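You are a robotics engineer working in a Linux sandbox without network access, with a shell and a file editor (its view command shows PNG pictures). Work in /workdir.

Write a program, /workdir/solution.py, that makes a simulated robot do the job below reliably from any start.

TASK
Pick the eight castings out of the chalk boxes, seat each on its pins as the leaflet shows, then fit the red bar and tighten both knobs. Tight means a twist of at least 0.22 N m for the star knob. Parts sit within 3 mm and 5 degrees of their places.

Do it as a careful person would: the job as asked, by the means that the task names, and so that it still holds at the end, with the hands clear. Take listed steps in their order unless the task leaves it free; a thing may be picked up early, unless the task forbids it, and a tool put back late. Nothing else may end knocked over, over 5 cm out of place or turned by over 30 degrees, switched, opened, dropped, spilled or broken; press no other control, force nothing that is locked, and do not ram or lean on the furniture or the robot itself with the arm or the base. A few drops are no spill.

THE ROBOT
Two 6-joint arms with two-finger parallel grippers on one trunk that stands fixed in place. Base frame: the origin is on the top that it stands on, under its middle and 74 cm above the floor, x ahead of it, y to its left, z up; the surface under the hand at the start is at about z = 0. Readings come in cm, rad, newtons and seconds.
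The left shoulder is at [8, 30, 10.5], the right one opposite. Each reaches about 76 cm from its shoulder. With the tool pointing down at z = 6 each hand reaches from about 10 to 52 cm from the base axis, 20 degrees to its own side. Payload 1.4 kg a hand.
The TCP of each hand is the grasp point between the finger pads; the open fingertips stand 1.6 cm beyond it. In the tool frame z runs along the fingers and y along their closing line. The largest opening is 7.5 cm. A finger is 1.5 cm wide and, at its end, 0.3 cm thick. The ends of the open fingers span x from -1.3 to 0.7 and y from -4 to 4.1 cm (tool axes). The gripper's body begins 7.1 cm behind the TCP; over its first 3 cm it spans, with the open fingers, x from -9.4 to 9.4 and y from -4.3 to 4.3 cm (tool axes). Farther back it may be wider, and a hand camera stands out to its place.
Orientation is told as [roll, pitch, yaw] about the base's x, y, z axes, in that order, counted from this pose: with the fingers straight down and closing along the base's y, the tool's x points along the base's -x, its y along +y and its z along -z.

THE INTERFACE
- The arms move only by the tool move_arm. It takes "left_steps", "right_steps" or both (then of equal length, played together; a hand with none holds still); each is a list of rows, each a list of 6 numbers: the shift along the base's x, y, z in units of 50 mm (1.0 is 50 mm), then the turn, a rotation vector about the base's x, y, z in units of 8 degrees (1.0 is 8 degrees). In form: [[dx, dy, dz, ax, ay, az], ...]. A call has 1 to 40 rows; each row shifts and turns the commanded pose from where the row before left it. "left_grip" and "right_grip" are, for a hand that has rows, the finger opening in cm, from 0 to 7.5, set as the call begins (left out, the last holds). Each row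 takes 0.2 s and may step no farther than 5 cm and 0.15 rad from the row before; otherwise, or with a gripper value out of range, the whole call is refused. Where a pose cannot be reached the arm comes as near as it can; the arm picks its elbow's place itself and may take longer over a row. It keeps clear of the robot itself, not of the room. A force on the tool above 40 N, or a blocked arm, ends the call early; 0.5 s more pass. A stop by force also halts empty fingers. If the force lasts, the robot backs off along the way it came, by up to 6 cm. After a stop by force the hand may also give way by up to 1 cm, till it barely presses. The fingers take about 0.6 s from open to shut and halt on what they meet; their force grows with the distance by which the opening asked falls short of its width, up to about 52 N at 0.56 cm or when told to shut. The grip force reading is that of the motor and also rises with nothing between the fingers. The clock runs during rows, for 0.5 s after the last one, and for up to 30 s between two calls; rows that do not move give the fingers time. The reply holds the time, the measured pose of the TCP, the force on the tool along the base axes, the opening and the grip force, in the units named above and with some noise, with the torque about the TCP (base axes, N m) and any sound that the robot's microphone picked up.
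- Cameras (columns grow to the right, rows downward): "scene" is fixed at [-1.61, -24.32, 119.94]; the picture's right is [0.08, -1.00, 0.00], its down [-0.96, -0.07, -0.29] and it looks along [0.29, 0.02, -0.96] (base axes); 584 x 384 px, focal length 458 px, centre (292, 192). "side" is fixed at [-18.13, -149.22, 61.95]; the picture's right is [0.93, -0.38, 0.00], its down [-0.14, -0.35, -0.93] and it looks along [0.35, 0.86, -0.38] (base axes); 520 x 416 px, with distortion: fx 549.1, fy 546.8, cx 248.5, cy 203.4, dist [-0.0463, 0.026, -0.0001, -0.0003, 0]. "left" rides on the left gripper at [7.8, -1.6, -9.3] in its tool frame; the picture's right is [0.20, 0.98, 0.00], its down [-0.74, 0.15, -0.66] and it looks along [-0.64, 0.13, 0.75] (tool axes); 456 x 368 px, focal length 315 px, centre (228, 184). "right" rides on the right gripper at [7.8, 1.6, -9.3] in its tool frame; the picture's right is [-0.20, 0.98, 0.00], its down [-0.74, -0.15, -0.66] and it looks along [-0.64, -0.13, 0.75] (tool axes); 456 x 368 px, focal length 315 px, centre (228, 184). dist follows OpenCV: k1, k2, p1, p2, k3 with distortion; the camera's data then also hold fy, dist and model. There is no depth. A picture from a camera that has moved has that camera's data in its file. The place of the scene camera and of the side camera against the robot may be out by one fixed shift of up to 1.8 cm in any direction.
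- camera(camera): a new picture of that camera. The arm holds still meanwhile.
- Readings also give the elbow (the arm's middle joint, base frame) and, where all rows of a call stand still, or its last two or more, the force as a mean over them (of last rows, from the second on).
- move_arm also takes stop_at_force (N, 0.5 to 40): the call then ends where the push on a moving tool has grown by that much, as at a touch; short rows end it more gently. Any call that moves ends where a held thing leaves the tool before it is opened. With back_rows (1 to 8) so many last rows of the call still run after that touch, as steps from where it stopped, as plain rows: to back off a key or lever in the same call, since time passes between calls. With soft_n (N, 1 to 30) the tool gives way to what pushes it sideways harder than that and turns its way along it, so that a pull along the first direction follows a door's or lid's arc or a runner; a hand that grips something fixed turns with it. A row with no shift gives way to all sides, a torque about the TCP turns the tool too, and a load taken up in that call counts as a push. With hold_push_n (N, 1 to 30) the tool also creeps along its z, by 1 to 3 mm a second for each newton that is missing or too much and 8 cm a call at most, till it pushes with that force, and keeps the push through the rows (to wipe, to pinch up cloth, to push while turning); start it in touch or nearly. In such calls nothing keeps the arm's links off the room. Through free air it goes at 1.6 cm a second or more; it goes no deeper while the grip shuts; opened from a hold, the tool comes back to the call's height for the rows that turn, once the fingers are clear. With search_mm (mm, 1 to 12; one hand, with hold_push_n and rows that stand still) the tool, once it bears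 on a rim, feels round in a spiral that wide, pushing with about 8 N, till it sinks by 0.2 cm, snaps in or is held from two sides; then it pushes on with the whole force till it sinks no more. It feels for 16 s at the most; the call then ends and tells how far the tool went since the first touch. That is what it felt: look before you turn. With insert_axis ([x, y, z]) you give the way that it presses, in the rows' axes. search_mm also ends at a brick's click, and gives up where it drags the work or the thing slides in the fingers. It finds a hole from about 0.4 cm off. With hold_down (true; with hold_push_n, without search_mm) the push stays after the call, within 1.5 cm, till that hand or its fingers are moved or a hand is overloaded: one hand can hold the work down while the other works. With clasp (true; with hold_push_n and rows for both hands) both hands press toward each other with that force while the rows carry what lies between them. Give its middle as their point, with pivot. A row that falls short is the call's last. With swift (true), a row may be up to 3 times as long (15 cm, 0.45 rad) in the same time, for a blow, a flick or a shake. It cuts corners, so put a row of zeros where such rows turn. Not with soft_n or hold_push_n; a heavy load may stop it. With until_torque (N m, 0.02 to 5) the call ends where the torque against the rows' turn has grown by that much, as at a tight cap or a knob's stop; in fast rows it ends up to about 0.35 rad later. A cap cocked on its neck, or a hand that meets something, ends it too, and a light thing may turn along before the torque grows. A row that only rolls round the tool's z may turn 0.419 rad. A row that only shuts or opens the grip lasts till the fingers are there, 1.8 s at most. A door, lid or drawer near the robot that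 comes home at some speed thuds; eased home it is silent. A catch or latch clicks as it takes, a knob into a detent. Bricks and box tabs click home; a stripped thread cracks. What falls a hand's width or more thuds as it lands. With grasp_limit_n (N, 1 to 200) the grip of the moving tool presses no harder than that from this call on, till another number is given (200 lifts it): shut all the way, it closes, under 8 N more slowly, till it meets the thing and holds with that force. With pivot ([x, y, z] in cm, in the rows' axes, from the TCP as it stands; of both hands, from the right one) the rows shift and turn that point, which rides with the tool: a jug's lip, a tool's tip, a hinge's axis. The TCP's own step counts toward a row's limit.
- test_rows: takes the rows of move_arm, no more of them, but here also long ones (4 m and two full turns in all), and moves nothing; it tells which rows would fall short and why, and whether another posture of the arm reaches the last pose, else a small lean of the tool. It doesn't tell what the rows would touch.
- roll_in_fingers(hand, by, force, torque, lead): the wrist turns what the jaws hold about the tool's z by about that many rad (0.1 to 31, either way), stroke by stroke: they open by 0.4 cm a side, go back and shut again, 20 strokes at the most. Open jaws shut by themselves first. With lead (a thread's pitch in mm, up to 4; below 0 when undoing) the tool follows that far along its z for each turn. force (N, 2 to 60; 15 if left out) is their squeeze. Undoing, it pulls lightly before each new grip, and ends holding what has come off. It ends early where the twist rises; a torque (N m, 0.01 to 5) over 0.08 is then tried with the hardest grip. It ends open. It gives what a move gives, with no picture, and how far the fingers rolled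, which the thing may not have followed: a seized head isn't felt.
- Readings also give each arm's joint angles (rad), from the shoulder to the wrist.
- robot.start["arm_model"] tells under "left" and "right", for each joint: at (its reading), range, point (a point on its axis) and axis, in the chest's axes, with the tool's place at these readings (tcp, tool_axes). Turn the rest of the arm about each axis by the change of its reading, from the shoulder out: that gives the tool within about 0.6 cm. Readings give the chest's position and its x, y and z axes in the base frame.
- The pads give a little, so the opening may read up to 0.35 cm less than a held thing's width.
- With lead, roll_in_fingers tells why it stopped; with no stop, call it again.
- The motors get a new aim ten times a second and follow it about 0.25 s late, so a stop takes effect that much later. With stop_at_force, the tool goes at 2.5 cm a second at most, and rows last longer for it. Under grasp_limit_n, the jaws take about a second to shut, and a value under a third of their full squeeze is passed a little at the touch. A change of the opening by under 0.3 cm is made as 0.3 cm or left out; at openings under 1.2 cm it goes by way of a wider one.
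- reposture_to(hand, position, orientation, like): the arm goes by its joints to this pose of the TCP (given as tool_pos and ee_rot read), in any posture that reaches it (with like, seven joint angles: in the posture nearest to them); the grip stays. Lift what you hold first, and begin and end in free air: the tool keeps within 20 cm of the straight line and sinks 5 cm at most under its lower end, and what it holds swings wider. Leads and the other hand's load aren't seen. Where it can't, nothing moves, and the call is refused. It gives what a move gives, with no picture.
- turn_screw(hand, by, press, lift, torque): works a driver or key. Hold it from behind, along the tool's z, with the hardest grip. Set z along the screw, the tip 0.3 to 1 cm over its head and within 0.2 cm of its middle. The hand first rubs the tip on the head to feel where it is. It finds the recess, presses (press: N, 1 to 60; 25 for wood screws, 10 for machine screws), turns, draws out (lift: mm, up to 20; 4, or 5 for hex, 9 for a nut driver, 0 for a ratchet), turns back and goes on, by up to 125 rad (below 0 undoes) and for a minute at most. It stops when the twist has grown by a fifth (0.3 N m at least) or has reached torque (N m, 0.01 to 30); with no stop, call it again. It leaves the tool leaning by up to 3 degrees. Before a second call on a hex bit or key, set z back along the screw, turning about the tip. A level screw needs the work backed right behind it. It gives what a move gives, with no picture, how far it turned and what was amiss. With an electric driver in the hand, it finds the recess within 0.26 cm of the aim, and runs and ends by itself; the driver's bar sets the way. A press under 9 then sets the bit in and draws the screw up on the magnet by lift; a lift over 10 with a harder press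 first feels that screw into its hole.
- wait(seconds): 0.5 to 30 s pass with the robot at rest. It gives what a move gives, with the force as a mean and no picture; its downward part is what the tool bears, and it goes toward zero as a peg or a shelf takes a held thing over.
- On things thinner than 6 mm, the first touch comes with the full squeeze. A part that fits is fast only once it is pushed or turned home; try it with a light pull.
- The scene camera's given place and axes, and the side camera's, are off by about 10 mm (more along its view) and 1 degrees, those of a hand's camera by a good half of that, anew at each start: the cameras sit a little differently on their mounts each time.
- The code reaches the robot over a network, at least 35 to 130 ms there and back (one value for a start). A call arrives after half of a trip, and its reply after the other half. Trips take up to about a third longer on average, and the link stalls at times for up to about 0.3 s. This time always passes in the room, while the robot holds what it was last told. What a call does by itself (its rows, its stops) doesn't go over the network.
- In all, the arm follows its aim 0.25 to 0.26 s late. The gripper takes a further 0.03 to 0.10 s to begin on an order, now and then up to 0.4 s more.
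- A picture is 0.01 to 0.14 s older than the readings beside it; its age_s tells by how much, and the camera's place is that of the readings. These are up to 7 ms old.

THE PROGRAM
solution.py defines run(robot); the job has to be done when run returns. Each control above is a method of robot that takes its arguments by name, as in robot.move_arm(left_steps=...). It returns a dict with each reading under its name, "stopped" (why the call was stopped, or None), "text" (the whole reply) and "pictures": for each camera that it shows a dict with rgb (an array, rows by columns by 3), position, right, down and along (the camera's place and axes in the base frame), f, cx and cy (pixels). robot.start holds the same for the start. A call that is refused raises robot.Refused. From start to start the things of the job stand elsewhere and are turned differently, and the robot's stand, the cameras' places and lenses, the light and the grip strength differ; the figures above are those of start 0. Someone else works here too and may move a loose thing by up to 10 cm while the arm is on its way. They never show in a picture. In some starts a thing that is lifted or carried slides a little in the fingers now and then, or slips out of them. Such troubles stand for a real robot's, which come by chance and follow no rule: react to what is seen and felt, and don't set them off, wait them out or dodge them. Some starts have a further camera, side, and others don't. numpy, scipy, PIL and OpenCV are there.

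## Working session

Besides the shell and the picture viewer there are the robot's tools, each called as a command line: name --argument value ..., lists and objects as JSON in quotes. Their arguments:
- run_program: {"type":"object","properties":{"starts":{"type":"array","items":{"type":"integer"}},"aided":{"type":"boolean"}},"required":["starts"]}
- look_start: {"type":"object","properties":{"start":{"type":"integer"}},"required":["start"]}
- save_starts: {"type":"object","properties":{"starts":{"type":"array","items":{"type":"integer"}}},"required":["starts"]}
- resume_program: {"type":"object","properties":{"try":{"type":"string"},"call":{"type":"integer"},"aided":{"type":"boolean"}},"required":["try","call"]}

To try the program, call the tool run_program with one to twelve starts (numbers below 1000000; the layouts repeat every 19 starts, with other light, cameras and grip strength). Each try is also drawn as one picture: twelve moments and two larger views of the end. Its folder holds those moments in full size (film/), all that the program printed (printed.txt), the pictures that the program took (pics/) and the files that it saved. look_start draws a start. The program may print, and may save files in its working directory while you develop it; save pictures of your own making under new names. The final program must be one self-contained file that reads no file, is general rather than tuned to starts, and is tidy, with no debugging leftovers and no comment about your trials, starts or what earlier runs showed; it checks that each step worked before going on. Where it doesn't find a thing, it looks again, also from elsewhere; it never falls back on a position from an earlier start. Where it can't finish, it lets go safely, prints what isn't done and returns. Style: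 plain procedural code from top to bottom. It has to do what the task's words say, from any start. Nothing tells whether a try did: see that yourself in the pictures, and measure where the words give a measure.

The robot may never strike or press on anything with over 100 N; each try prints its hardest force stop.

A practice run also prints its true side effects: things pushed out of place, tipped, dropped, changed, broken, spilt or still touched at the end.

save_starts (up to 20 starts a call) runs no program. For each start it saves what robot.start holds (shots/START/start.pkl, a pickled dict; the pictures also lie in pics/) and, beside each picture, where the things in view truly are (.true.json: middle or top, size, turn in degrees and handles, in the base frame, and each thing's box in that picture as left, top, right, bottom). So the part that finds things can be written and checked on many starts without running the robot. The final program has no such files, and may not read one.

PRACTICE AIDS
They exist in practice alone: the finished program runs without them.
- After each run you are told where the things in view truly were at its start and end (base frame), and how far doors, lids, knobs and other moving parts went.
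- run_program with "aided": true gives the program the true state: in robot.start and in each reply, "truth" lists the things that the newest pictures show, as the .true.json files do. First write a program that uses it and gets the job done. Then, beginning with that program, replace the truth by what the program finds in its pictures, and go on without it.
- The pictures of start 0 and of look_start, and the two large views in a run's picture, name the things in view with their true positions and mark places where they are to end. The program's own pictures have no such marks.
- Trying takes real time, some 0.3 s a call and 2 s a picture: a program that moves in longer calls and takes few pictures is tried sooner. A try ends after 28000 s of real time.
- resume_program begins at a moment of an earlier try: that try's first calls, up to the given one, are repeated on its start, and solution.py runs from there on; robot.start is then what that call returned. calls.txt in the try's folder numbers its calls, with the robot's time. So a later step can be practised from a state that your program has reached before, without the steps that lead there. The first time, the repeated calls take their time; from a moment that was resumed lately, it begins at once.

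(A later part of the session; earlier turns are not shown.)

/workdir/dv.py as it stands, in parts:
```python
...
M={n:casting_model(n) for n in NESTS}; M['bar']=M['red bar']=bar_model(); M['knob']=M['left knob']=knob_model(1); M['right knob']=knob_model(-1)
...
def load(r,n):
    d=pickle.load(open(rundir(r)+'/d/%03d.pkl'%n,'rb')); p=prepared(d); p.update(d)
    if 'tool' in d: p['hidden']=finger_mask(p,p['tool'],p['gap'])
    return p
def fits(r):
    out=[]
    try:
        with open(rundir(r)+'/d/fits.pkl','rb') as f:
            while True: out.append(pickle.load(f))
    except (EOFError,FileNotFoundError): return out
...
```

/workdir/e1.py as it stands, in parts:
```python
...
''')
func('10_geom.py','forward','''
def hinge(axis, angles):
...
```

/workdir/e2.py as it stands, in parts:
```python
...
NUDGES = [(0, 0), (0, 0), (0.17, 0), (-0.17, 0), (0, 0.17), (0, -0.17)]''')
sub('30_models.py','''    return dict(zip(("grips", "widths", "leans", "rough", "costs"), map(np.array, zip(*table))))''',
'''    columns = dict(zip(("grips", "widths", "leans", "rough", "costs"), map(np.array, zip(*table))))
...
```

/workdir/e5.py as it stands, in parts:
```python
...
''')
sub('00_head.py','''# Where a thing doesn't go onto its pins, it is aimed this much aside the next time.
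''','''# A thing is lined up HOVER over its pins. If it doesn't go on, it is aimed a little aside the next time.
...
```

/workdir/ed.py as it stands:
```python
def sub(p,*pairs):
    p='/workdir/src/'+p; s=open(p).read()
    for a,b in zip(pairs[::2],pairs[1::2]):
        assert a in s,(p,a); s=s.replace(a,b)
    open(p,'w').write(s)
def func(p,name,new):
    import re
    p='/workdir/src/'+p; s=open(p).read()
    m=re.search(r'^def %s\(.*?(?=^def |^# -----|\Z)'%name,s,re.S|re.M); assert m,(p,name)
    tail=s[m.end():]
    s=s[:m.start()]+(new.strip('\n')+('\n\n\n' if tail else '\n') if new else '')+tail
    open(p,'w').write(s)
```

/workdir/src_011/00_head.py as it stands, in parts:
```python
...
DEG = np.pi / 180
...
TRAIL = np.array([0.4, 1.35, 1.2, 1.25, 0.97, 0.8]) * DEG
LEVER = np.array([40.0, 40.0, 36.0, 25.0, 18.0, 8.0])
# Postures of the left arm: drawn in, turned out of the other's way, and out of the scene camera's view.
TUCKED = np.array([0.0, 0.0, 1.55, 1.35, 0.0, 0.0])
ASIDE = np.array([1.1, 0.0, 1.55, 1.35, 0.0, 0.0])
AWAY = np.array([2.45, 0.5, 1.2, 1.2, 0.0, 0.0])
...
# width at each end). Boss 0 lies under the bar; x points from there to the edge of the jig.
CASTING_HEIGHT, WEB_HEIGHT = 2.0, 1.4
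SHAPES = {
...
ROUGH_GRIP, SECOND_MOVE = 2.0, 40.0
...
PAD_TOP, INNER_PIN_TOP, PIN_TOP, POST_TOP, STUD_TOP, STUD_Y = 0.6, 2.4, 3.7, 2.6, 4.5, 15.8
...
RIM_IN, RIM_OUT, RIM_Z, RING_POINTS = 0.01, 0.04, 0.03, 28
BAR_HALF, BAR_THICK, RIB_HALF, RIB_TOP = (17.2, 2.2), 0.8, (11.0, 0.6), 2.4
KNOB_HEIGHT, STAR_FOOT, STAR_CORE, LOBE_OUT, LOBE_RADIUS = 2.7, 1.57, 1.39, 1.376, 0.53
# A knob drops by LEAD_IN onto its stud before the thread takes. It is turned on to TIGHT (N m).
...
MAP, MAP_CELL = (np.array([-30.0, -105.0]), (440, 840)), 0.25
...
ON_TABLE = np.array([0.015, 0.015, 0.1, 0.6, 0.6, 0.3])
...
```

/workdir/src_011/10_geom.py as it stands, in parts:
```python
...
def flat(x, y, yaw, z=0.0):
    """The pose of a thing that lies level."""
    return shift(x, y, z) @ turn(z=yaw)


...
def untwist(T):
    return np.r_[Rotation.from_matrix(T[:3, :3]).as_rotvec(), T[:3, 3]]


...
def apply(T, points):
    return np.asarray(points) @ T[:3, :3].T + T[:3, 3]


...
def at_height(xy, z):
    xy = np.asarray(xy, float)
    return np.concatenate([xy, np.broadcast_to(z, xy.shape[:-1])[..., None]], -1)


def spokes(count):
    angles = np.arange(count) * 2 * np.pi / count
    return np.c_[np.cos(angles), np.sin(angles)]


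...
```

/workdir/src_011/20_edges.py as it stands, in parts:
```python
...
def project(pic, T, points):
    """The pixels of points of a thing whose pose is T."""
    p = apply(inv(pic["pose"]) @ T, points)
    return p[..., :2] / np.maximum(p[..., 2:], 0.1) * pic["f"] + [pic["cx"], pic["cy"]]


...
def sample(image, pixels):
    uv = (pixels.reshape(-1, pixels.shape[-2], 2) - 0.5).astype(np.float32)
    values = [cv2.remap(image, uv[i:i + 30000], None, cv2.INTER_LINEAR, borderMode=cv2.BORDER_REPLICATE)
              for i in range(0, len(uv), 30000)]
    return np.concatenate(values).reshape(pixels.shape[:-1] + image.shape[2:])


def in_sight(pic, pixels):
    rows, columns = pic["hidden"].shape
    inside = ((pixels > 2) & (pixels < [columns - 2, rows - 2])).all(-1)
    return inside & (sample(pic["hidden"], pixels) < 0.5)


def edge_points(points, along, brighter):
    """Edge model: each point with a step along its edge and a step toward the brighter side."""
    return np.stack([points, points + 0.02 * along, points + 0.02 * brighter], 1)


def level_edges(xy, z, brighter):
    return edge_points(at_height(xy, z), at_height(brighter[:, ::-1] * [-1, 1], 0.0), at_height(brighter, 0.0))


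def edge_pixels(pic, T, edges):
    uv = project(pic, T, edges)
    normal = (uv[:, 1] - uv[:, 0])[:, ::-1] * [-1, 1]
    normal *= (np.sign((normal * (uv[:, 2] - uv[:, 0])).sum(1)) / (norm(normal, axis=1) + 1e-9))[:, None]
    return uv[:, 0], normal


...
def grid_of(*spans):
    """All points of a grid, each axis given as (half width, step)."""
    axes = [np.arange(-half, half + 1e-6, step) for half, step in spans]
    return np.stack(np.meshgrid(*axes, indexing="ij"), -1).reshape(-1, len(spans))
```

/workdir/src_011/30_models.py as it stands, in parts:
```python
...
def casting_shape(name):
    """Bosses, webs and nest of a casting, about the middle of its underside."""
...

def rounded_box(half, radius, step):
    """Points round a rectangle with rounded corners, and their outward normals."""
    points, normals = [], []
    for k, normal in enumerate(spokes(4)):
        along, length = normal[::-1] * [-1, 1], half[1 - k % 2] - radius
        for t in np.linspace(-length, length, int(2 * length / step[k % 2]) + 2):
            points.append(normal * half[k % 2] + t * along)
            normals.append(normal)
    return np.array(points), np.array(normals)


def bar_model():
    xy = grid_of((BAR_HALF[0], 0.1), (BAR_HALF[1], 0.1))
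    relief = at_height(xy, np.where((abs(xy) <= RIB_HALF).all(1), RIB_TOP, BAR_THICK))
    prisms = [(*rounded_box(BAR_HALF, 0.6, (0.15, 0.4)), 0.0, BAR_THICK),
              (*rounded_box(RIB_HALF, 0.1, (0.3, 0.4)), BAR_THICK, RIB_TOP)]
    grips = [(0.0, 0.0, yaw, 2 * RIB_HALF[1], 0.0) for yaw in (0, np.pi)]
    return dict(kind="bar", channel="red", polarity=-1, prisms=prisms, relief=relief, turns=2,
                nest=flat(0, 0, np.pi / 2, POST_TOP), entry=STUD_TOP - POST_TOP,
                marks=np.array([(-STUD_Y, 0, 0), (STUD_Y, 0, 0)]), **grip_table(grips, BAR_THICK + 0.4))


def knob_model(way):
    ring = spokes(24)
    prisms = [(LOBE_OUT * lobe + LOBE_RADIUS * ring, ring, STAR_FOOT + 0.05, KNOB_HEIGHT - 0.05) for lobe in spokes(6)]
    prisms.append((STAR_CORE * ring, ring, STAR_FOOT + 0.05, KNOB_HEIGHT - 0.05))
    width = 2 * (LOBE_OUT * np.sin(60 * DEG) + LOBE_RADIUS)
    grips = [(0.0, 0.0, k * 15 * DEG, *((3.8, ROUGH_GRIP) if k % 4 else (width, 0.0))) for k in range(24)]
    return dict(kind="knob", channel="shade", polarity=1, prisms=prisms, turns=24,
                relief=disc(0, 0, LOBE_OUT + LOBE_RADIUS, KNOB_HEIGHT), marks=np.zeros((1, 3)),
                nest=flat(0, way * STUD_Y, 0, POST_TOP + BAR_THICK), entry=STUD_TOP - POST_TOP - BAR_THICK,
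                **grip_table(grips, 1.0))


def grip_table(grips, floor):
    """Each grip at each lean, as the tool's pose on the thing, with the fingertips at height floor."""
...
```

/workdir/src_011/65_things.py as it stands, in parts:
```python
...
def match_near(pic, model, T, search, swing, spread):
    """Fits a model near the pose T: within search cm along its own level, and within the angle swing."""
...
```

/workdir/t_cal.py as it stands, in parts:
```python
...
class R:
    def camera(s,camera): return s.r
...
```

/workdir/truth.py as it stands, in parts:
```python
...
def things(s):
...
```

```bash
cd /workdir; cat ed.py dv.py vis.py t7.py t_load.py; ls; ls runs | tail -30
```

```text
def sub(p,*pairs):
    p='/workdir/src/'+p; s=open(p).read()
    for a,b in zip(pairs[::2],pairs[1::2]):
        assert a in s,(p,a); s=s.replace(a,b)
    open(p,'w').write(s)
def func(p,name,new):
    import re
    p='/workdir/src/'+p; s=open(p).read()
    m=re.search(r'^def %s\(.*?(?=^def |^# -----|\Z)'%name,s,re.S|re.M); assert m,(p,name)
    tail=s[m.end():]
    s=s[:m.start()]+(new.strip('\n')+('\n\n\n' if tail else '\n') if new else '')+tail
    open(p,'w').write(s)
from sol import *
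import pickle,glob,sys,os
from vis import save,grid
np.set_printoptions(precision=2,suppress=True,linewidth=200)
M={n:casting_model(n) for n in NESTS}; M['bar']=M['red bar']=bar_model(); M['knob']=M['left knob']=knob_model(1); M['right knob']=knob_model(-1)
def rundir(r): return glob.glob('/workdir/runs/%03d_start%s'%(int(str(r).split('_')[0]),str(r).split('_')[1] if '_' in str(r) else '*'))[0]
def load(r,n):
    d=pickle.load(open(rundir(r)+'/d/%03d.pkl'%n,'rb')); p=prepared(d); p.update(d)
    if 'tool' in d: p['hidden']=finger_mask(p,p['tool'],p['gap'])
    return p
def fits(r):
    out=[]
    try:
        with open(rundir(r)+'/d/fits.pkl','rb') as f:
            while True: out.append(pickle.load(f))
    except (EOFError,FileNotFoundError): return out
def draw(p,z=2,fl=()):
    im=cv2.resize(p['rgb'],None,fx=z,fy=z,interpolation=cv2.INTER_CUBIC)
    cv2.drawContours(im,cv2.findContours((cv2.resize(p['hidden'],None,fx=z,fy=z)>.5).astype(np.uint8),cv2.RETR_LIST,cv2.CHAIN_APPROX_NONE)[0],-1,(80,80,255),1)
    for m,T,c in fl:
        for u in project(p,T,edges_of(m,p,T)[:,0]): cv2.circle(im,(int(u[0]*z*4),int(u[1]*z*4)),3,c,-1,cv2.LINE_AA,2)
    cv2.putText(im,str(p.get('n','')),(5,20),0,.7,(255,255,0),2); return im
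if __name__=='__main__':
    r=sys.argv[1]; F=fits(r); ims=[]; ns=[int(a) for a in sys.argv[2:]]; z=float(os.environ.get('Z',1.5 if len(ns)<=4 else 1.1))
    for n in ns:
        p=load(r,n); f=[x for x in F if x[0]==n]; f=sorted(f,key=lambda x:-x[4])[:1] if len(f)>3 else f[-1:]
        ims.append(draw(p,z,[(M[x[1]],p['pose']@x[3],(0,255,0)) for x in f]))
    H=max(i.shape[0] for i in ims);W=max(i.shape[1] for i in ims)
    save('a',grid([np.pad(i,((0,H-i.shape[0]),(0,W-i.shape[1]),(0,0))) for i in ims],min(len(ims),2 if len(ns)<=4 else 3)))
import numpy as np,cv2,pickle
from kin import *
np.set_printoptions(precision=3,suppress=True,linewidth=170)
def proj(T,p,P):
    c=(P-T[:3,3])@T[:3,:3]
    return np.stack([p['cx']+p['f']*c[...,0]/c[...,2],p['cy']+p['f']*c[...,1]/c[...,2]],-1)
def topview(p,T,x0,x1,y0,y1,z,res,img=None):
    xs=np.arange(x1,x0,-res); ys=np.arange(y1,y0,-res)
    X,Y=np.meshgrid(xs,ys,indexing='ij')
    uv=proj(T,p,np.stack([X,Y,0*X+z],-1)).astype(np.float32)-0.5
    return cv2.remap(p['rgb'] if img is None else img,uv[...,0],uv[...,1],cv2.INTER_CUBIC)
def grid(l,n):
    l=list(l)
    while len(l)%n: l.append(l[0]*0)
    return np.vstack([np.hstack(l[i:i+n]) for i in range(0,len(l),n)])
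def save(n,im): cv2.imwrite('v/'+n+'.png',im[...,::-1] if im.ndim==3 else im)

def scatter(x,y,c=None,title='',W=330,H=330,lim=None,s=None):
    import numpy as np,cv2
    im=np.full((H,W,3),255,np.uint8); x=np.asarray(x,float);y=np.asarray(y,float)
    x0,x1,y0,y1=lim or (x.min(),x.max()+1e-6,y.min(),y.max()+1e-6)
    P=lambda a,b:(int(35+(a-x0)/(x1-x0)*(W-45)),int(H-20-(b-y0)/(y1-y0)*(H-40)))
    for lo,hi,ax in((x0,x1,0),(y0,y1,1)):
        st=min([m*10.**e for e in range(-4,4) for m in(1,2,5) if m*10.**e>(hi-lo)/8])
        for t in np.arange(np.ceil(lo/st)*st,hi,st):
            a,b=(P(t,y0),P(t,y1)) if ax==0 else (P(x0,t),P(x1,t))
            cv2.line(im,a,b,(215,215,215) if abs(t)>1e-9 else (120,120,120)); cv2.putText(im,'%g'%round(t,4),(a[0]-10,H-5) if ax==0 else (0,a[1]+4),0,.33,(0,0,0))
    col=[(220,0,0),(0,150,0),(0,0,230),(220,140,0),(160,0,160),(0,170,170),(90,90,90),(255,100,180)]
    for i in range(len(x)): cv2.circle(im,P(x[i],y[i]),2 if s is None else int(s[i]),col[0 if c is None else int(c[i])%8],-1,cv2.LINE_AA)
    cv2.putText(im,title,(40,14),0,.45,(0,0,0)); return im
from sol import *
import pickle,glob
np.set_printoptions(precision=2,suppress=True,linewidth=200)
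def getjob(path):
    import sol
    saved=pickle.load(open(path,'rb')); sol.new_arm=lambda start,side: saved['arms'][side]
    class R: start=None
    job=new_job(R); job.update(saved); draw_maps(job); return job
if __name__=='__main__':
    job=getjob('runs/007_start7/d/job_28.pkl'); name='far steering arm'; m=job['models'][name]
    draw_maps(job,name); print(job['places'][name])
    for s in SIDES:
        t=table_costs(job,s,m,job['places'][name]); f=nest_costs(job,s,m)[0]
        print(s,np.isfinite(t).sum(),np.isfinite(f).sum(),np.flatnonzero(np.isfinite(f)),np.flatnonzero(np.isfinite(t)))
    print(len(free_spots(job,m)))
    from vis import save
    save('a',(np.dstack([job['bare']*200,job['wide map'].clip(0,5)*50,job['bare']*200]))[::-1,::-1].astype(np.uint8))
from sol import *
import pickle,glob,re,sys
np.set_printoptions(precision=2,suppress=True,linewidth=200)
rows={}
for d in sorted(glob.glob('runs/%s_*'%sys.argv[1])):
    mv=pickle.load(open(d+'/d/moves.pkl','rb')); k=0; held=None; cand=None; stop=False
    for l in open(d+'/log.txt'):
        w=l.split()
        if len(w)<3: continue
        if w[2]=='pick': cand=(w[3],' '.join(w[4:-1]))
        if w[2]=='fingers': held=cand if w[3]=='0.0' and float(w[5])>.5 else (None if w[3]!='7.5' else held); cand=cand if w[3]!='0.0' else None
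        if w[2] in('STOPPED','TEXT'): stop=True
        if w[2]=='start_thread': held=None
        if w[2]=='drive':
            s,q0,path,q,cmd,touch=mv[k]; k+=1
            if not touch and not stop:
                name=held[1] if held and held[0]==s else 'none'
                name=re.sub('far |near |left |right ','',name)
                z=linearised(lambda q:apply(forward(s,q),(0,0,1.0))[2:],q)[1][0]
                way=np.sign(q-q0)*(abs(q-q0)>.01)
                if len(path)>1: way*=np.sign(path[-1]-path[-2])==way
                rows.setdefault(name,[]).append((cmd-q,way,z,q))
            stop=False
for name,r in rows.items():
    e,way,z,q=map(np.array,zip(*r)); out=[]
    for j in range(6):
        m=way[:,j]!=0; lead=way[m,j]*(0.3+.6*(np.sin(q[m,1])+np.sin(q[m,1]+q[m,2])) if j==1 else 1)
        A=np.c_[lead,z[m,j]/10]; c=np.linalg.lstsq(A,np.degrees(e[m,j]),rcond=None)[0]; out.append('%.2f %5.2f (%.2f n%d)'%(c[0],c[1] if j else 0,np.std(np.degrees(e[m,j])-A@c),m.sum()))
    print('%-16s'%name,' | '.join(out))
from vis import scatter,save,grid
e,way,z,q=map(np.array,zip(*rows['red bar']))
ims=[]
for j in range(1,6):
    lead=way[:,j]*TRAIL[j]*(0.3+.6*(np.sin(q[:,1])+np.sin(q[:,1]+q[:,2])) if j==1 else 1)
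    ims.append(scatter(z[:,j],np.degrees(e[:,j]-lead),way[:,j]+1,'joint %d'%j,W=300,H=300))
save('a',grid(ims,5))
V.pkl
a1.py
a2.py
a3.py
a4.py
ba.py
ba2.pkl
ba2.py
ba3.py
ba4.py
build.sh
cal.py
dev.py
dv.py
e1.py
e2.py
e3.py
e4.py
e5.py
ed.py
fing.py
fing2.py
hooks.py
kin.py
lint.py
p1.txt
p2.txt
pics
pl.py
probeL.pkl
runs
shots
sol.py
solution.py
src
src_011
start0
t7.py
t_app.py
t_bias.py
t_cal.py
t_fr.py
t_hand.py
t_knob.py
t_load.py
t_mv.py
t_plan.py
t_probe.py
t_probe2.py
t_sc2.py
t_scene.py
truth.py
v
views.pkl
vis.py
x1.py
x2.py
002_start10
003_start10
004_start10
005_start10
006_start10
007_start10
007_start3
007_start7
008_start10
008_start13
008_start3
008_start7
008_start8
009_start10
010_start10
011_start19
011_start20
011_start21
011_start22
011_start23
011_start24
011_start25
011_start26
011_start27
011_start28
011_start29
011_start30
```

View /workdir/start0/pics/000_scene.png

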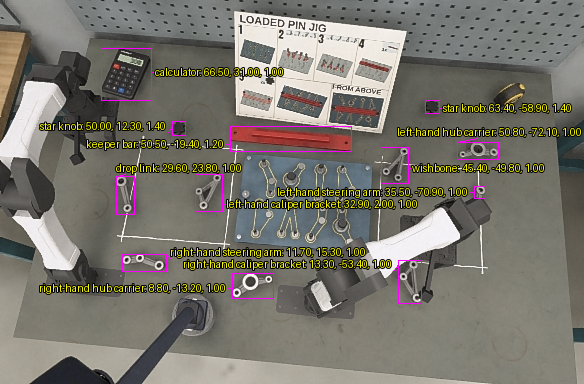

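```bash
cd /workdir; for s in 19 24 29; do echo == $s; grep -n -B7 -A8 "left the tool" runs/011_start$s/log.txt | cut -c1-210 | head -24; done; cat pl.py; cat build.sh; cat lint.py
```

```text
== 19
553- 231  445.7   match near steering arm 0.98 seen 1.00 d [-0.13  0.26  0.05] [ 0.02 -0.01 -0.01]
554- 232  446.8   fingers 3.7 gap 3.71 force 0.2
555- 233  448.6   drive r 3 err [-0.06 -0.09 -0.06] dq [ 0.01 -0.1   0.3  -0.11  0.11  0.05] F [-1.1, 0.1, 1.5] Mz -0.07 gap 3.71
556- 234  449.6   fingers 0.0 gap 1.57 force 51.9
557- 235  451.7   drive r 5 err [ 0.06 -0.2  -0.21] dq [-0.2   0.23  0.23  0.12  0.07  0.2 ] F [0.2, 0.0, -3.0] Mz -0.03 gap 1.57
558- 235  451.7 => True
559- 235  451.7 seat  right 0.00
560: 236  454.2   STOPPED stopped in row 7 (right hand): the held thing left the tool; the commanded pose is now the measured one
561: 236  454.2   TEXT stopped in row 7 (right hand): the held thing left the tool; the commanded pose is now the measured one
562- 236  454.2   drive r 22 err [-0.54 24.83  0.57] dq [ 57.99  27.67 -31.66   2.92  -0.37  22.15] F [-0.3, 0.2, -0.2] Mz -0.02 gap 0.0
563- 236  454.2 => False
564- 237  455.0 fingers 0.0 gap 0.0 force 40.0
565- 238  456.9 drive r 4 err [0.01 0.05 0.22] dq [ 0.05 -0.11 -0.38  0.26 -0.01  0.07] F [-0.5, 0.4, -1.4] Mz -0.01 gap 0.0
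566- 238  456.9 find  near steering arm
567- 239  460.9   drive l 14 err [ 0.08  0.59 -1.21] dq [-0.6   2.06 -0.51 -0.16 -0.3  -0.29] F [3.0, -2.6, -1.6] Mz -0.04 gap 3.6
568- 240  469.1   drive r 30 err [-0.21 -0.07  0.08] dq [-0.04  0.6  -1.1   0.53 -0.17  0.11] F [4.1, 2.8, -1.7] Mz 0.0 gap 0.0
569- 241  469.9   reposture_to
== 24
308- 121  234.6   fingers 6.5 gap 6.5 force 0.1
309- 122  236.4   drive l 3 err [-0.15 -0.09 -0.05] dq [-0.01 -0.02  0.17  0.21 -0.01 -0.13] F [-1.0, 0.3, 1.5] Mz -0.05 gap 6.5
310- 123  237.8   drive l 1 err [-0.05 -0.1  -0.04] dq [-0.04  0.03  0.05  0.16 -0.15 -0.14] F [-4.4, -1.5, -0.4] Mz -0.06 gap 6.5
311- 124  239.3   fingers 0.0 gap 4.42 force 56.0
312- 125  241.5   drive l 5 err [-0.12 -0.19 -0.61] dq [-0.11  0.49  0.69 -0.42 -0.12 -0.06] F [-0.1, -0.1, -3.2] Mz 0.01 gap 4.42
313- 125  241.5 => True
314- 125  241.5 set_down  left near caliper bracket <19.00 45.00 0.00 yaw 135.0 tilt 0.0>
315: 126  244.2   STOPPED stopped in row 8 (left hand): the held thing left the tool; the commanded pose is now the measured one
316: 126  244.2   TEXT stopped in row 8 (left hand): the held thing left the tool; the commanded pose is now the measured one
317- 126  244.2   drive l 20 err [14.29  4.96  1.77] dq [ -9.46  32.58 -37.18   0.24   2.55  43.24] F [0.4, -0.1, -0.5] Mz 0.02 gap 0.0
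318- 127  244.2   look #38 <32.84 49.49 7.23 yaw -11.6 tilt 6.7>
319- 127  244.2   hold False [-0. -0.  0.] [ 0.  0. -0.] TRUE [35.3, 52.8, 2.5] y83 t90
320- 128  245.3   fingers 2.0 gap 1.98 force 0.0
321- 129  247.7   drive l 6 err [-0.01  0.22  0.3 ] dq [ 0.28 -0.12 -0.53  0.25  0.08 -0.11] F [0.5, -0.4, -1.8] Mz 0.05 gap 1.98
322- 129  247.7 find  near caliper bracket
323- 130  253.7   drive l 17 err [-0.21 -0.05  0.29] dq [ 0.25 -0.35 -0.04 -0.29 -0.1  -0.3 ] F [3.6, -3.2, -1.5] Mz -0.01 gap 1.98
324- 131  254.5   reposture_to
== 29
59-  31   94.7   drive r 1 err [0.14 0.01 0.14] dq [ 0.1   0.04 -0.35  0.09 -0.03 -0.2 ] F [-5.5, 5.0, -1.3] Mz 0.02 gap 7.5
60-  32   94.7   look #13 <45.87 -65.35 4.13 yaw -43.8 tilt 24.3>
61-  32   94.7   match far steering arm 0.98 seen 1.00 d [ 0.25  0.28 -0.07] [-0.03  0.02 -0.02]
62-  33   95.9   fingers 3.7 gap 3.7 force 0.1
63-  34   97.7   drive r 3 err [-0.19 -0.07  0.16] dq [-0.19 -0.17 -0.07  0.36 -0.01 -0.08] F [-5.2, 4.9, -0.6] Mz 0.09 gap 3.7
64-  35   99.1   drive r 1 err [0.09 0.04 0.12] dq [ 0.07 -0.3   0.35 -0.33  0.07 -0.1 ] F [0.0, -0.1, 2.1] Mz 0.06 gap 3.7
65-  36  100.2   fingers 0.0 gap 1.52 force 53.8
66:  37  103.0   STOPPED stopped in row 8 (right hand): the held thing left the tool; the commanded pose is now the measured one
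67:  37  103.0   TEXT stopped in row 8 (right hand): the held thing left the tool; the commanded pose is now the measured one
68-  37  103.0   drive r 5 err [ 0.05 -0.1  -0.41] dq [-0.02  0.79 -0.57  0.13 -0.08  0.01] F [0.6, -0.3, -0.1] Mz -0.01 gap 0.0
69-  37  103.0 => True
70-  37  103.0 set_down  right far steering arm <16.00 -54.00 0.00 yaw 15.0 tilt 0.0>
71-  38  109.2   drive r 25 err [ 0.34 -0.13  0.21] dq [ 0.25  0.38 -0.89  0.38  0.27 -0.18] F [2.8, -1.6, 1.6] Mz 0.01 gap 0.0
72-  39  110.0   reposture_to
73-  41  110.8   look #14 <19.38 -52.07 5.89 yaw -137.2 tilt 24.1>
74-  41  110.8   hold False [-0.  0. -0.] [-0. -0.  0.] TRUE [42.4, -65.9, 1.0] y38 t0
75-  42  112.0   fingers 2.0 gap 2.0 force 0.0
import sys,re,glob
# pl.py RUN START [from_call [to_call]] : compact log
d=glob.glob('/workdir/runs/%03d_start%s'%(int(sys.argv[1]),sys.argv[2]))[0]
a=int(sys.argv[3]) if len(sys.argv)>3 else 0; b=int(sys.argv[4]) if len(sys.argv)>4 else 10**9
skip=sys.argv[5].split(',') if len(sys.argv)>5 else []
for l in open((glob.glob(d+'/log.txt')+[d+'/printed.txt'])[0]):
    l=l.rstrip()
    m=re.match(r'\s*(\d+) ',l)
    if m and not a<=int(m[1])<=b: continue
    if any(s in l for s in skip): continue
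    if ' | ' in l and 'time_s' in l:
        h=re.search(r"'hand': '(\w+)'",l); other={'left':'right','right':'left'}[h[1]] if h else 'zzz'
        l=' | '.join(x for x in l.split(' | ') if not x.startswith((other,'chest')) and 'elbow' not in x and 'wrist_force' not in x).replace(h[1]+'_','')
        print(l[:520])
    else: print(l[:230])
#!/bin/bash
# ./build.sh [extra.py] : sol.py = the program; solution.py = program + tracing (+ experiment)
cd /workdir; cat src/*.py > sol.py; cat sol.py hooks.py $1 > solution.py; python -m pyflakes sol.py 2>/dev/null; python -c "import sol"
import ast,builtins,sys,symtable
src=open('/workdir/sol.py').read(); top=symtable.symtable(src,'sol','exec')
G={s.get_name() for s in top.get_symbols() if s.is_assigned() or s.is_imported() or s.is_namespace()}|set(dir(builtins)); used=set()
def walk(t):
    for s in t.get_symbols():
        if s.is_referenced() and (s.is_global() or t is top):
            used.add(s.get_name())
            if s.get_name() not in G: print('undefined',s.get_name(),'in',t.get_name())
        if t is not top and s.is_local() and not s.is_referenced() and not s.is_free() and s.get_name() not in('_','.0') and not any(s.get_name() in [x.get_name() for x in c.get_symbols()] for c in t.get_children()): print('unused local',s.get_name(),'in',t.get_name())
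    for c in t.get_children(): walk(c)
walk(top); print('unused globals',[n for n in G-used-set(dir(builtins))])
print('long lines',[i+1 for i,l in enumerate(src.split('\n')) if len(l)>120], 'lines',src.count('\n'))
```

```bash
cd /workdir; cat truth.py; python - <<'E'
from truth import things
import numpy as np
task=('steering arm','hub carrier','drop link','caliper bracket','wishbone','keeper bar','star knob')
for s in range(19):
    T=things(s); T=list(T.values()) if isinstance(T,dict) else T
    tk=[t for t in T if any(k in t['name'] for k in task)]
    out=[]
    for t in T:
        if t in tk: continue
        c=np.array(t.get('centre',t.get('top',[0,0,0])))
        d=min((np.hypot(*(c[:2]-np.array(k['centre'][:2]))),k['name'][-6:]) for k in tk)
        out.append('%s %s %s near %.0f %s'%(t['name'],c.round(0).astype(int).tolist(),np.round(t.get('size',0)).astype(int).tolist(),*d))
    print(s,' | '.join(out))
E
```

```text
import json,glob
def things(s):
    out=[]
    for c in ['scene','side','left','right']:
        try: t=json.load(open(f'shots/{s}/pics/000_{c}.true.json'))['things']
        except FileNotFoundError: continue
        for x in t:
            if not any(o['name']==x['name'] and o['centre']==x['centre'] for o in out): out.append(x)
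    return out
0 calculator [66, 31, 1] [10, 14, 2] near 25 r knob
1 pin jig leaflet [65, -19, 13] [42, 19, 26] near 19 er bar | calculator [66, 31, 1] [10, 14, 2] near 25 p link
2 calculator [66, 31, 1] [10, 14, 2] near 22 p link
3 pin jig leaflet [65, 13, 13] [42, 19, 26] near 16 er bar | tape measure [68, -46, 3] [7, 3, 7] near 27 ng arm
4 calculator [66, 51, 1] [10, 14, 2] near 29 r knob | pin jig leaflet [65, 0, 13] [42, 19, 26] near 16 er bar
5 tape measure [64, -36, 3] [7, 3, 7] near 29 shbone
6 pin jig leaflet [61, -10, 13] [42, 19, 26] near 16 er bar | calculator [62, 46, 1] [10, 14, 2] near 24 arrier | tape measure [64, -66, 3] [7, 3, 7] near 28 r knob
7 pin jig leaflet [66, 11, 13] [42, 19, 26] near 21 er bar | tape measure [68, -51, 3] [7, 3, 7] near 28 ng arm | calculator [66, 61, 1] [10, 14, 2] near 29 r knob
8 calculator [66, 41, 1] [10, 14, 2] near 21 arrier
9 tape measure [68, -31, 3] [7, 3, 7] near 36 shbone
10 calculator [66, 31, 1] [10, 14, 2] near 28 ng arm
11 pin jig leaflet [61, 17, 13] [42, 19, 26] near 16 er bar | tape measure [64, -41, 3] [7, 3, 7] near 24 ng arm
12 tape measure [68, -31, 3] [7, 3, 7] near 24 ng arm
13 pin jig leaflet [64, 12, 13] [42, 19, 26] near 16 er bar | tape measure [68, -41, 3] [7, 3, 7] near 27 ng arm
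14 calculator [66, 31, 1] [10, 14, 2] near 30 p link
15 calculator [66, 51, 1] [10, 14, 2] near 25 p link | pin jig leaflet [66, -8, 13] [42, 19, 26] near 15 er bar
16 pin jig leaflet [61, 19, 13] [42, 19, 26] near 17 er bar | tape measure [64, -36, 3] [7, 3, 7] near 29 ng arm
17 pin jig leaflet [61, 30, 13] [42, 19, 26] near 17 er bar | tape measure [64, -26, 3] [7, 3, 7] near 26 ng arm
18 pin jig leaflet [66, -17, 13] [42, 19, 26] near 19 er bar | calculator [66, 41, 1] [10, 14, 2] near 35 p link
```

```bash
cd /workdir; python - <<'E'
from ed import *
sub('00_head.py',
'CASTING_HEIGHT, WEB_HEIGHT = 2.0, 1.4','CASTING_HEIGHT, WEB_HEIGHT, WEB_RIB = 2.0, 1.1, (0.25, 1.5)',
'KNOB_HEIGHT, STAR_FOOT, STAR_CORE, LOBE_OUT, LOBE_RADIUS = 2.7, 1.57, 1.39, 1.376, 0.53',
'KNOB_HEIGHT, KNOB_HUB, STAR_FOOT, STAR_CORE, LOBE_OUT, LOBE_RADIUS = 2.7, 0.8, 1.57, 1.39, 1.376, 0.53',
'''LEVER = np.array([40.0, 40.0, 36.0, 25.0, 18.0, 8.0])
''','''LEVER = np.array([40.0, 40.0, 36.0, 25.0, 18.0, 8.0])
# How far each joint gives, per cm of lever, under the weight of the bar.
GIVE = np.array([0.0, 0.05, 0.03, 0.3, 0.3, 0.3]) * DEG
''')
func('10_geom.py','wrap','')
func('30_models.py','rounded_box','')
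func('30_models.py','casting_model','''
def prism(circles, foot, top, step=0.2):
    """The convex solid round these circles (x, y, radius): outline points, their normals, and its two heights."""
    circles, ring = np.array(circles, float), spokes(72)[np.arange(73) % 72]
    outer = circles[(ring @ circles[:, :2].T + circles[:, 2]).argmax(1)]
    line = outer[:, :2] + outer[:, 2:] * ring
    length = np.r_[0, np.cumsum(norm(np.diff(line, axis=0), axis=1))]
    stops = np.linspace(0, length[-1], int(length[-1] / step), endpoint=False)
    columns = np.stack([np.interp(stops, length, column) for column in np.c_[line, ring].T], 1)
    return columns[:, :2], columns[:, 2:], foot, top


def solid(prisms):
    """A thing made of these prisms, with points all over it and its outermost points."""
    points = []
    for xy, normals, foot, top in prisms:
        inner = grid_of(*[(half, MAP_CELL / 2) for half in np.ptp(xy, axis=0) / 2]) + (xy.max(0) + xy.min(0)) / 2
        inner = inner[(inner @ normals.T <= (xy * normals).sum(1)).all(1)]
        points += [at_height(inner, foot), at_height(inner, top)]
        points += [at_height(xy, z) for z in np.linspace(foot, top, int((top - foot) / 0.2) + 2)]
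    points = np.concatenate(points)
    ways = grid_of(*[(1, 0.25)] * 3)
    return dict(prisms=prisms, relief=points, hull=points[np.unique((ways @ points.T).argmax(1))])


def casting_model(name):
    model = casting_shape(name)
    bosses, ring = model["bosses"], spokes(RING_POINTS)
    rims = [level_edges(np.r_[b[:2] + ring * (b[3] + RIM_IN), b[:2] + ring * (b[2] - RIM_OUT)],
                        CASTING_HEIGHT - RIM_Z, np.r_[ring, -ring]) for b in bosses]
    prisms = [prism([b[:3]], 0.0, CASTING_HEIGHT) for b in bosses]
    for i, j, half_i, half_j in model["webs"]:
        prisms += [prism([(*bosses[i, :2], half_i), (*bosses[j, :2], half_j)], 0.0, WEB_HEIGHT),
                   prism([(*bosses[i, :2], WEB_RIB[0]), (*bosses[j, :2], WEB_RIB[0])], WEB_HEIGHT, WEB_RIB[1])]
    return dict(model, kind="casting", channel="shade", rims=np.concatenate(rims), weight=0.15, turns=1,
                marks=at_height(bosses[model["pinned"], :2], 0.0), entry=PIN_TOP - PAD_TOP,
                **solid(prisms), **grip_table(model["grips"], 0.35))
''')
func('30_models.py','bar_model','''
def bar_model():
    corners = grid_of((1, 2), (1, 2))
    prisms = [prism(at_height(corners * np.subtract(BAR_HALF, 0.6), 0.6), 0.0, BAR_THICK),
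              prism(at_height(corners * np.subtract(RIB_HALF, 0.1), 0.1), BAR_THICK, RIB_TOP, 0.3)]
    grips = [(0.0, 0.0, yaw, 2 * RIB_HALF[1], 0.0) for yaw in (0, np.pi)]
    return dict(kind="bar", channel="red", polarity=-1, weight=1.0, turns=2, nest=flat(0, 0, np.pi / 2, POST_TOP),
                marks=np.array([(-STUD_Y, 0, 0), (STUD_Y, 0, 0)]), entry=STUD_TOP - POST_TOP,
                **solid(prisms), **grip_table(grips, BAR_THICK + 0.4))
''')
func('30_models.py','knob_model','''
def knob_model(way):
    star = [(0, 0, STAR_CORE)] + [(*LOBE_OUT * lobe, LOBE_RADIUS) for lobe in spokes(6)]
    prisms = [prism([circle], STAR_FOOT + 0.05, KNOB_HEIGHT - 0.05, 0.14) for circle in star]
    prisms.append(prism([(0, 0, KNOB_HUB)], 0.1, STAR_FOOT))
    width = 2 * (LOBE_OUT * np.sin(60 * DEG) + LOBE_RADIUS)
    grips = [(0.0, 0.0, k * 15 * DEG, *((3.8, ROUGH_GRIP) if k % 4 else (width, 0.0))) for k in range(24)]
    return dict(kind="knob", channel="shade", polarity=1, weight=0.0, turns=24, marks=np.zeros((1, 3)),
                nest=flat(0, way * STUD_Y, 0, POST_TOP + BAR_THICK), entry=STUD_TOP - POST_TOP - BAR_THICK,
                **solid(prisms), **grip_table(grips, 1.0))
''')
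func('30_models.py','edges_of','''
def silhouette(model, pic, T):
    """The edge model of the outline that a thing at this pose shows to the camera, as if darker than all behind it."""
    to_camera, edges = inv(pic["pose"]) @ T, []
    eye, cover = inv(to_camera)[:3, 3], np.zeros(pic["shade"].shape, np.float32)
    for xy, normals, foot, top in model["prisms"]:
        facing = ((eye[:2] - xy) * normals).sum(1) > 0
        for z, shown in ((top, eye[2] > top), (foot, eye[2] < foot)):
            rim = level_edges(xy, z, normals)
            rim[:, 2, 2] += 0.02 if z == top else -0.02
            edges.append(rim[facing != shown])
        heights = np.arange(foot + 0.1, top, 0.2)
        for k in np.flatnonzero(facing != np.roll(facing, 1)):
            points = at_height(np.tile(xy[k], (len(heights), 1)), heights)
            edges.append(edge_points(points, np.array([0, 0, 1.0]), at_height(normals[k], 0.0)))
        corners = np.r_[at_height(xy, foot), at_height(xy, top)]
        corners = project(pic, T, corners[apply(to_camera, corners)[:, 2] > 1.5])
        if len(corners):
            cv2.fillConvexPoly(cover, cv2.convexHull((corners * 8 - 4).astype(np.int32)), 1.0, shift=3)
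    edges = np.concatenate(edges)
    uv, normal = edge_pixels(pic, T, edges)
    return edges[(sample(cover, (uv + 2.5 * normal)[None])[0] < 0.3) | ~in_sight(pic, uv)]


def edges_of(model, pic, T):
    """A casting's bright rims; of the bar or a knob, the outline that it shows to this camera."""
    if "rims" in model:
        return model["rims"]
    edges = silhouette(model, pic, T)
    edges[:, 2] = edges[:, 0] + model["polarity"] * (edges[:, 2] - edges[:, 0])
    return edges
''')
E
./build.sh; python - <<'E'
from dv import *
import time
for n,m in M.items(): print(n,len(m['relief']),len(m['hull']),len(m['grips']))
# re-run all bar and knob fits of run 011 with the new models
import collections
for r in ('11_19','11_22','11_28','11_30','11_23'):
    F=fits(r); seen=set()
    for n,name,T0,T1,mt in F:
        if name not in('bar','knob') or mt<.55 or (n,name) in seen: continue
        seen.add((n,name)); p=load(r,n); t=time.time()
        f=match_near(p,M[name],p['pose']@T1,.25,0,ON_TABLE); d=untwist(inv(p['pose']@T1)@f['pose'])
        if name=='knob' and len(seen)%2==0 or f['match']<mt-.08: print(r,n,name,'%.2f -> %.2f seen %.2f'%(mt,f['match'],f['seen']),np.degrees(d[:3]),d[3:],'%.2fs'%(time.time()-t))
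E
```

```text
far steering arm 7143 70 200
far hub carrier 8977 66 180
drop link 5544 72 140
far caliper bracket 9042 66 140
near caliper bracket 9050 66 140
wishbone 8106 64 120
near steering arm 7133 70 200
near hub carrier 8975 66 180
bar 23256 43 20
red bar 23256 43 20
knob 3339 84 240
left knob 3339 84 240
right knob 3339 84 240
11_19 103 knob 0.96 -> 0.93 seen 1.00 [ 0.04  0.05 -0.1 ] [ 0.01 -0.01 -0.01] 0.01s
11_19 106 knob 0.94 -> 0.94 seen 1.00 [ 0.22 -0.1   0.07] [-0.01  0.01  0.01] 0.01s
11_19 108 knob 0.99 -> 0.97 seen 1.00 [ 0.09 -0.    0.08] [-0.01 -0.01  0.03] 0.01s
11_19 110 knob 0.97 -> 0.94 seen 1.00 [ 0.08 -0.01 -0.05] [-0.    0.    0.01] 0.01s
11_19 111 bar 1.00 -> 0.87 seen 0.22 [-0.01 -0.05  0.04] [-0.03  0.02  0.02] 0.02s
11_19 114 knob 0.82 -> 0.89 seen 1.00 [-0.26 -0.07  0.29] [ 0.04 -0.05 -0.02] 0.01s
11_19 117 knob 0.84 -> 0.92 seen 1.00 [-0.23 -0.02 -0.1 ] [-0.01 -0.    0.  ] 0.01s
11_19 120 knob 0.84 -> 0.91 seen 1.00 [-0.24 -0.07 -0.21] [-0.   -0.01 -0.  ] 0.01s
11_19 123 knob 0.62 -> 0.76 seen 1.00 [-0.45 -0.57 -0.66] [ 0.13 -0.1  -0.04] 0.01s
11_19 126 knob 0.74 -> 0.87 seen 1.00 [-0.57 -0.23  1.06] [-0.04 -0.01  0.01] 0.01s
11_19 129 knob 0.71 -> 0.88 seen 1.00 [-0.35 -0.48 -0.04] [ 0.01 -0.02 -0.01] 0.02s
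11_19 132 knob 0.72 -> 0.91 seen 1.00 [-0.48 -0.32 -0.71] [ 0.04 -0.06 -0.02] 0.02s
11_19 135 knob 0.74 -> 0.89 seen 1.00 [-0.31 -0.48 -0.25] [-0.   -0.01 -0.  ] 0.01s
11_19 138 knob 0.75 -> 0.90 seen 1.00 [-0.59 -0.32  0.16] [-0.   -0.03 -0.01] 0.01s
11_19 141 knob 0.73 -> 0.89 seen 1.00 [-0.17 -0.59  0.2 ] [ 0.02 -0.01 -0.01] 0.01s
11_19 144 knob 0.71 -> 0.91 seen 1.00 [-0.41 -0.33  0.09] [-0.05  0.02  0.02] 0.01s
11_19 147 knob 0.72 -> 0.86 seen 1.00 [-0.42 -0.4  -0.24] [-0.07  0.05  0.02] 0.01s
11_19 150 knob 0.75 -> 0.87 seen 1.00 [-0.42 -0.52 -0.28] [ 0.01 -0.02 -0.  ] 0.01s
11_22 94 knob 0.56 -> 0.44 seen 1.00 [-0.29 -0.19 -0.22] [-0.09  0.29 -0.2 ] 0.01s
11_22 95 knob 0.58 -> 0.45 seen 1.00 [-0.23  0.06  3.3 ] [-0.19  0.18 -0.07] 0.01s
11_22 97 knob 0.99 -> 0.95 seen 1.00 [0.08 0.01 0.28] [-0.03  0.02  0.07] 0.01s
11_22 99 knob 0.94 -> 0.92 seen 1.00 [0.   0.03 0.18] [-0.01 -0.    0.  ] 0.01s
11_22 100 bar 1.00 -> 0.88 seen 0.32 [-0.05 -0.15  0.  ] [-0.03  0.03  0.04] 0.02s
11_22 101 bar 0.98 -> 0.86 seen 0.30 [-0.04 -0.11  0.02] [-0.01  0.02  0.04] 0.02s
11_22 107 knob 0.55 -> 0.46 seen 1.00 [-0.28  0.04  3.37] [ 0.36  0.01 -0.14] 0.01s
11_22 110 knob 0.62 -> 0.42 seen 1.00 [0.12 0.03 5.44] [ 1.05 -0.71 -0.45] 0.02s
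11_22 113 knob 0.59 -> 0.55 seen 1.00 [-0.19  0.18  0.94] [ 0.62  0.39 -0.13] 0.02s
11_22 122 knob 0.55 -> 0.47 seen 1.00 [0.11 0.11 2.21] [ 0.23 -0.3  -0.25] 0.01s
11_22 124 knob 0.80 -> 0.90 seen 1.00 [ 0.11 -0.06 -0.71] [0.   0.01 0.02] 0.02s
11_22 126 knob 0.97 -> 0.92 seen 1.00 [-0.21  0.26 -0.11] [-0.01 -0.01 -0.01] 0.01s
11_22 127 bar 1.00 -> 0.86 seen 0.36 [-0.06 -0.44  0.14] [0.03 0.01 0.03] 0.02s
11_22 128 bar 1.00 -> 0.82 seen 0.32 [-0.07 -0.79  0.24] [ 0.06  0.   -0.01] 0.02s
11_30 154 knob 0.57 -> 0.62 seen 1.00 [-0.12  0.28 -0.35] [ 0.09  0.28 -0.12] 0.02s
11_30 158 knob 0.97 -> 0.94 seen 1.00 [0.17 0.08 0.19] [-0.02  0.    0.03] 0.01s
11_30 160 knob 0.93 -> 0.98 seen 0.48 [ 0.29 -0.17  0.4 ] [ 0.08  0.03 -0.09] 0.01s
11_30 161 knob 0.89 -> 0.93 seen 0.48 [ 0.23 -0.12  0.34] [ 0.05  0.02 -0.05] 0.01s
11_30 161 bar 1.00 -> 0.87 seen 0.29 [-0.04 -0.15 -0.03] [-0.04  0.04  0.05] 0.02s
11_30 162 knob 0.91 -> 0.95 seen 0.50 [ 0.15  0.01 -0.03] [ 0.02  0.02 -0.02] 0.01s
11_30 162 bar 0.96 -> 0.87 seen 0.29 [-0.03 -0.17  0.04] [-0.24  0.02  0.02] 0.02s
11_30 163 knob 0.89 -> 0.94 seen 0.50 [ 0.27 -0.02  0.26] [-0.01  0.02  0.01] 0.01s
11_30 163 bar 0.98 -> 0.86 seen 0.29 [-0.04 -0.17  0.04] [-0.13  0.03  0.05] 0.02s
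11_30 164 knob 0.89 -> 0.93 seen 0.50 [ 0.27 -0.03  0.29] [-0.01  0.02  0.01] 0.01s
11_30 164 bar 0.96 -> 0.87 seen 0.30 [-0.06 -0.16  0.06] [-0.04  0.03  0.06] 0.02s
11_30 165 knob 0.96 -> 0.92 seen 1.00 [ 0.02 -0.03  0.35] [-0.02  0.03  0.05] 0.01s
11_30 168 knob 0.93 -> 0.90 seen 1.00 [0.   0.08 0.16] [ 0.    0.01 -0.01] 0.01s
11_30 170 knob 0.77 -> 0.92 seen 0.50 [-0.02  0.09 -0.22] [ 0.08  0.11 -0.07] 0.01s
11_30 172 knob 0.99 -> 0.99 seen 1.00 [-0.05  0.14 -0.11] [-0.02  0.01  0.02] 0.01s
11_30 174 knob 0.96 -> 0.95 seen 0.47 [-0.1   0.09  0.05] [-0.   -0.03 -0.03] 0.01s
11_30 174 bar 1.00 -> 0.91 seen 0.50 [-0.06  0.24 -0.04] [-0.02  0.03  0.06] 0.02s
11_30 175 knob 0.94 -> 0.93 seen 0.48 [0.01 0.18 0.06] [-0.02 -0.01  0.01] 0.01s
11_30 175 bar 1.00 -> 0.89 seen 0.44 [-0.02 -0.22  0.11] [0.01 0.02 0.03] 0.02s
11_30 176 knob 1.00 -> 0.94 seen 1.00 [0.04 0.04 0.  ] [-0.02  0.02  0.03] 0.01s
11_23 78 bar 0.68 -> 0.28 seen 0.27 [ 0.1   0.02 -0.58] [ 0.37  0.13 -0.09] 0.02s
11_23 79 bar 0.60 -> 0.26 seen 0.26 [0.12 0.02 0.06] [ 0.13  0.11 -0.03] 0.02s
11_23 81 bar 0.68 -> 0.31 seen 0.27 [ 0.13 -0.05 -0.25] [-0.03  0.09 -0.01] 0.02s
```

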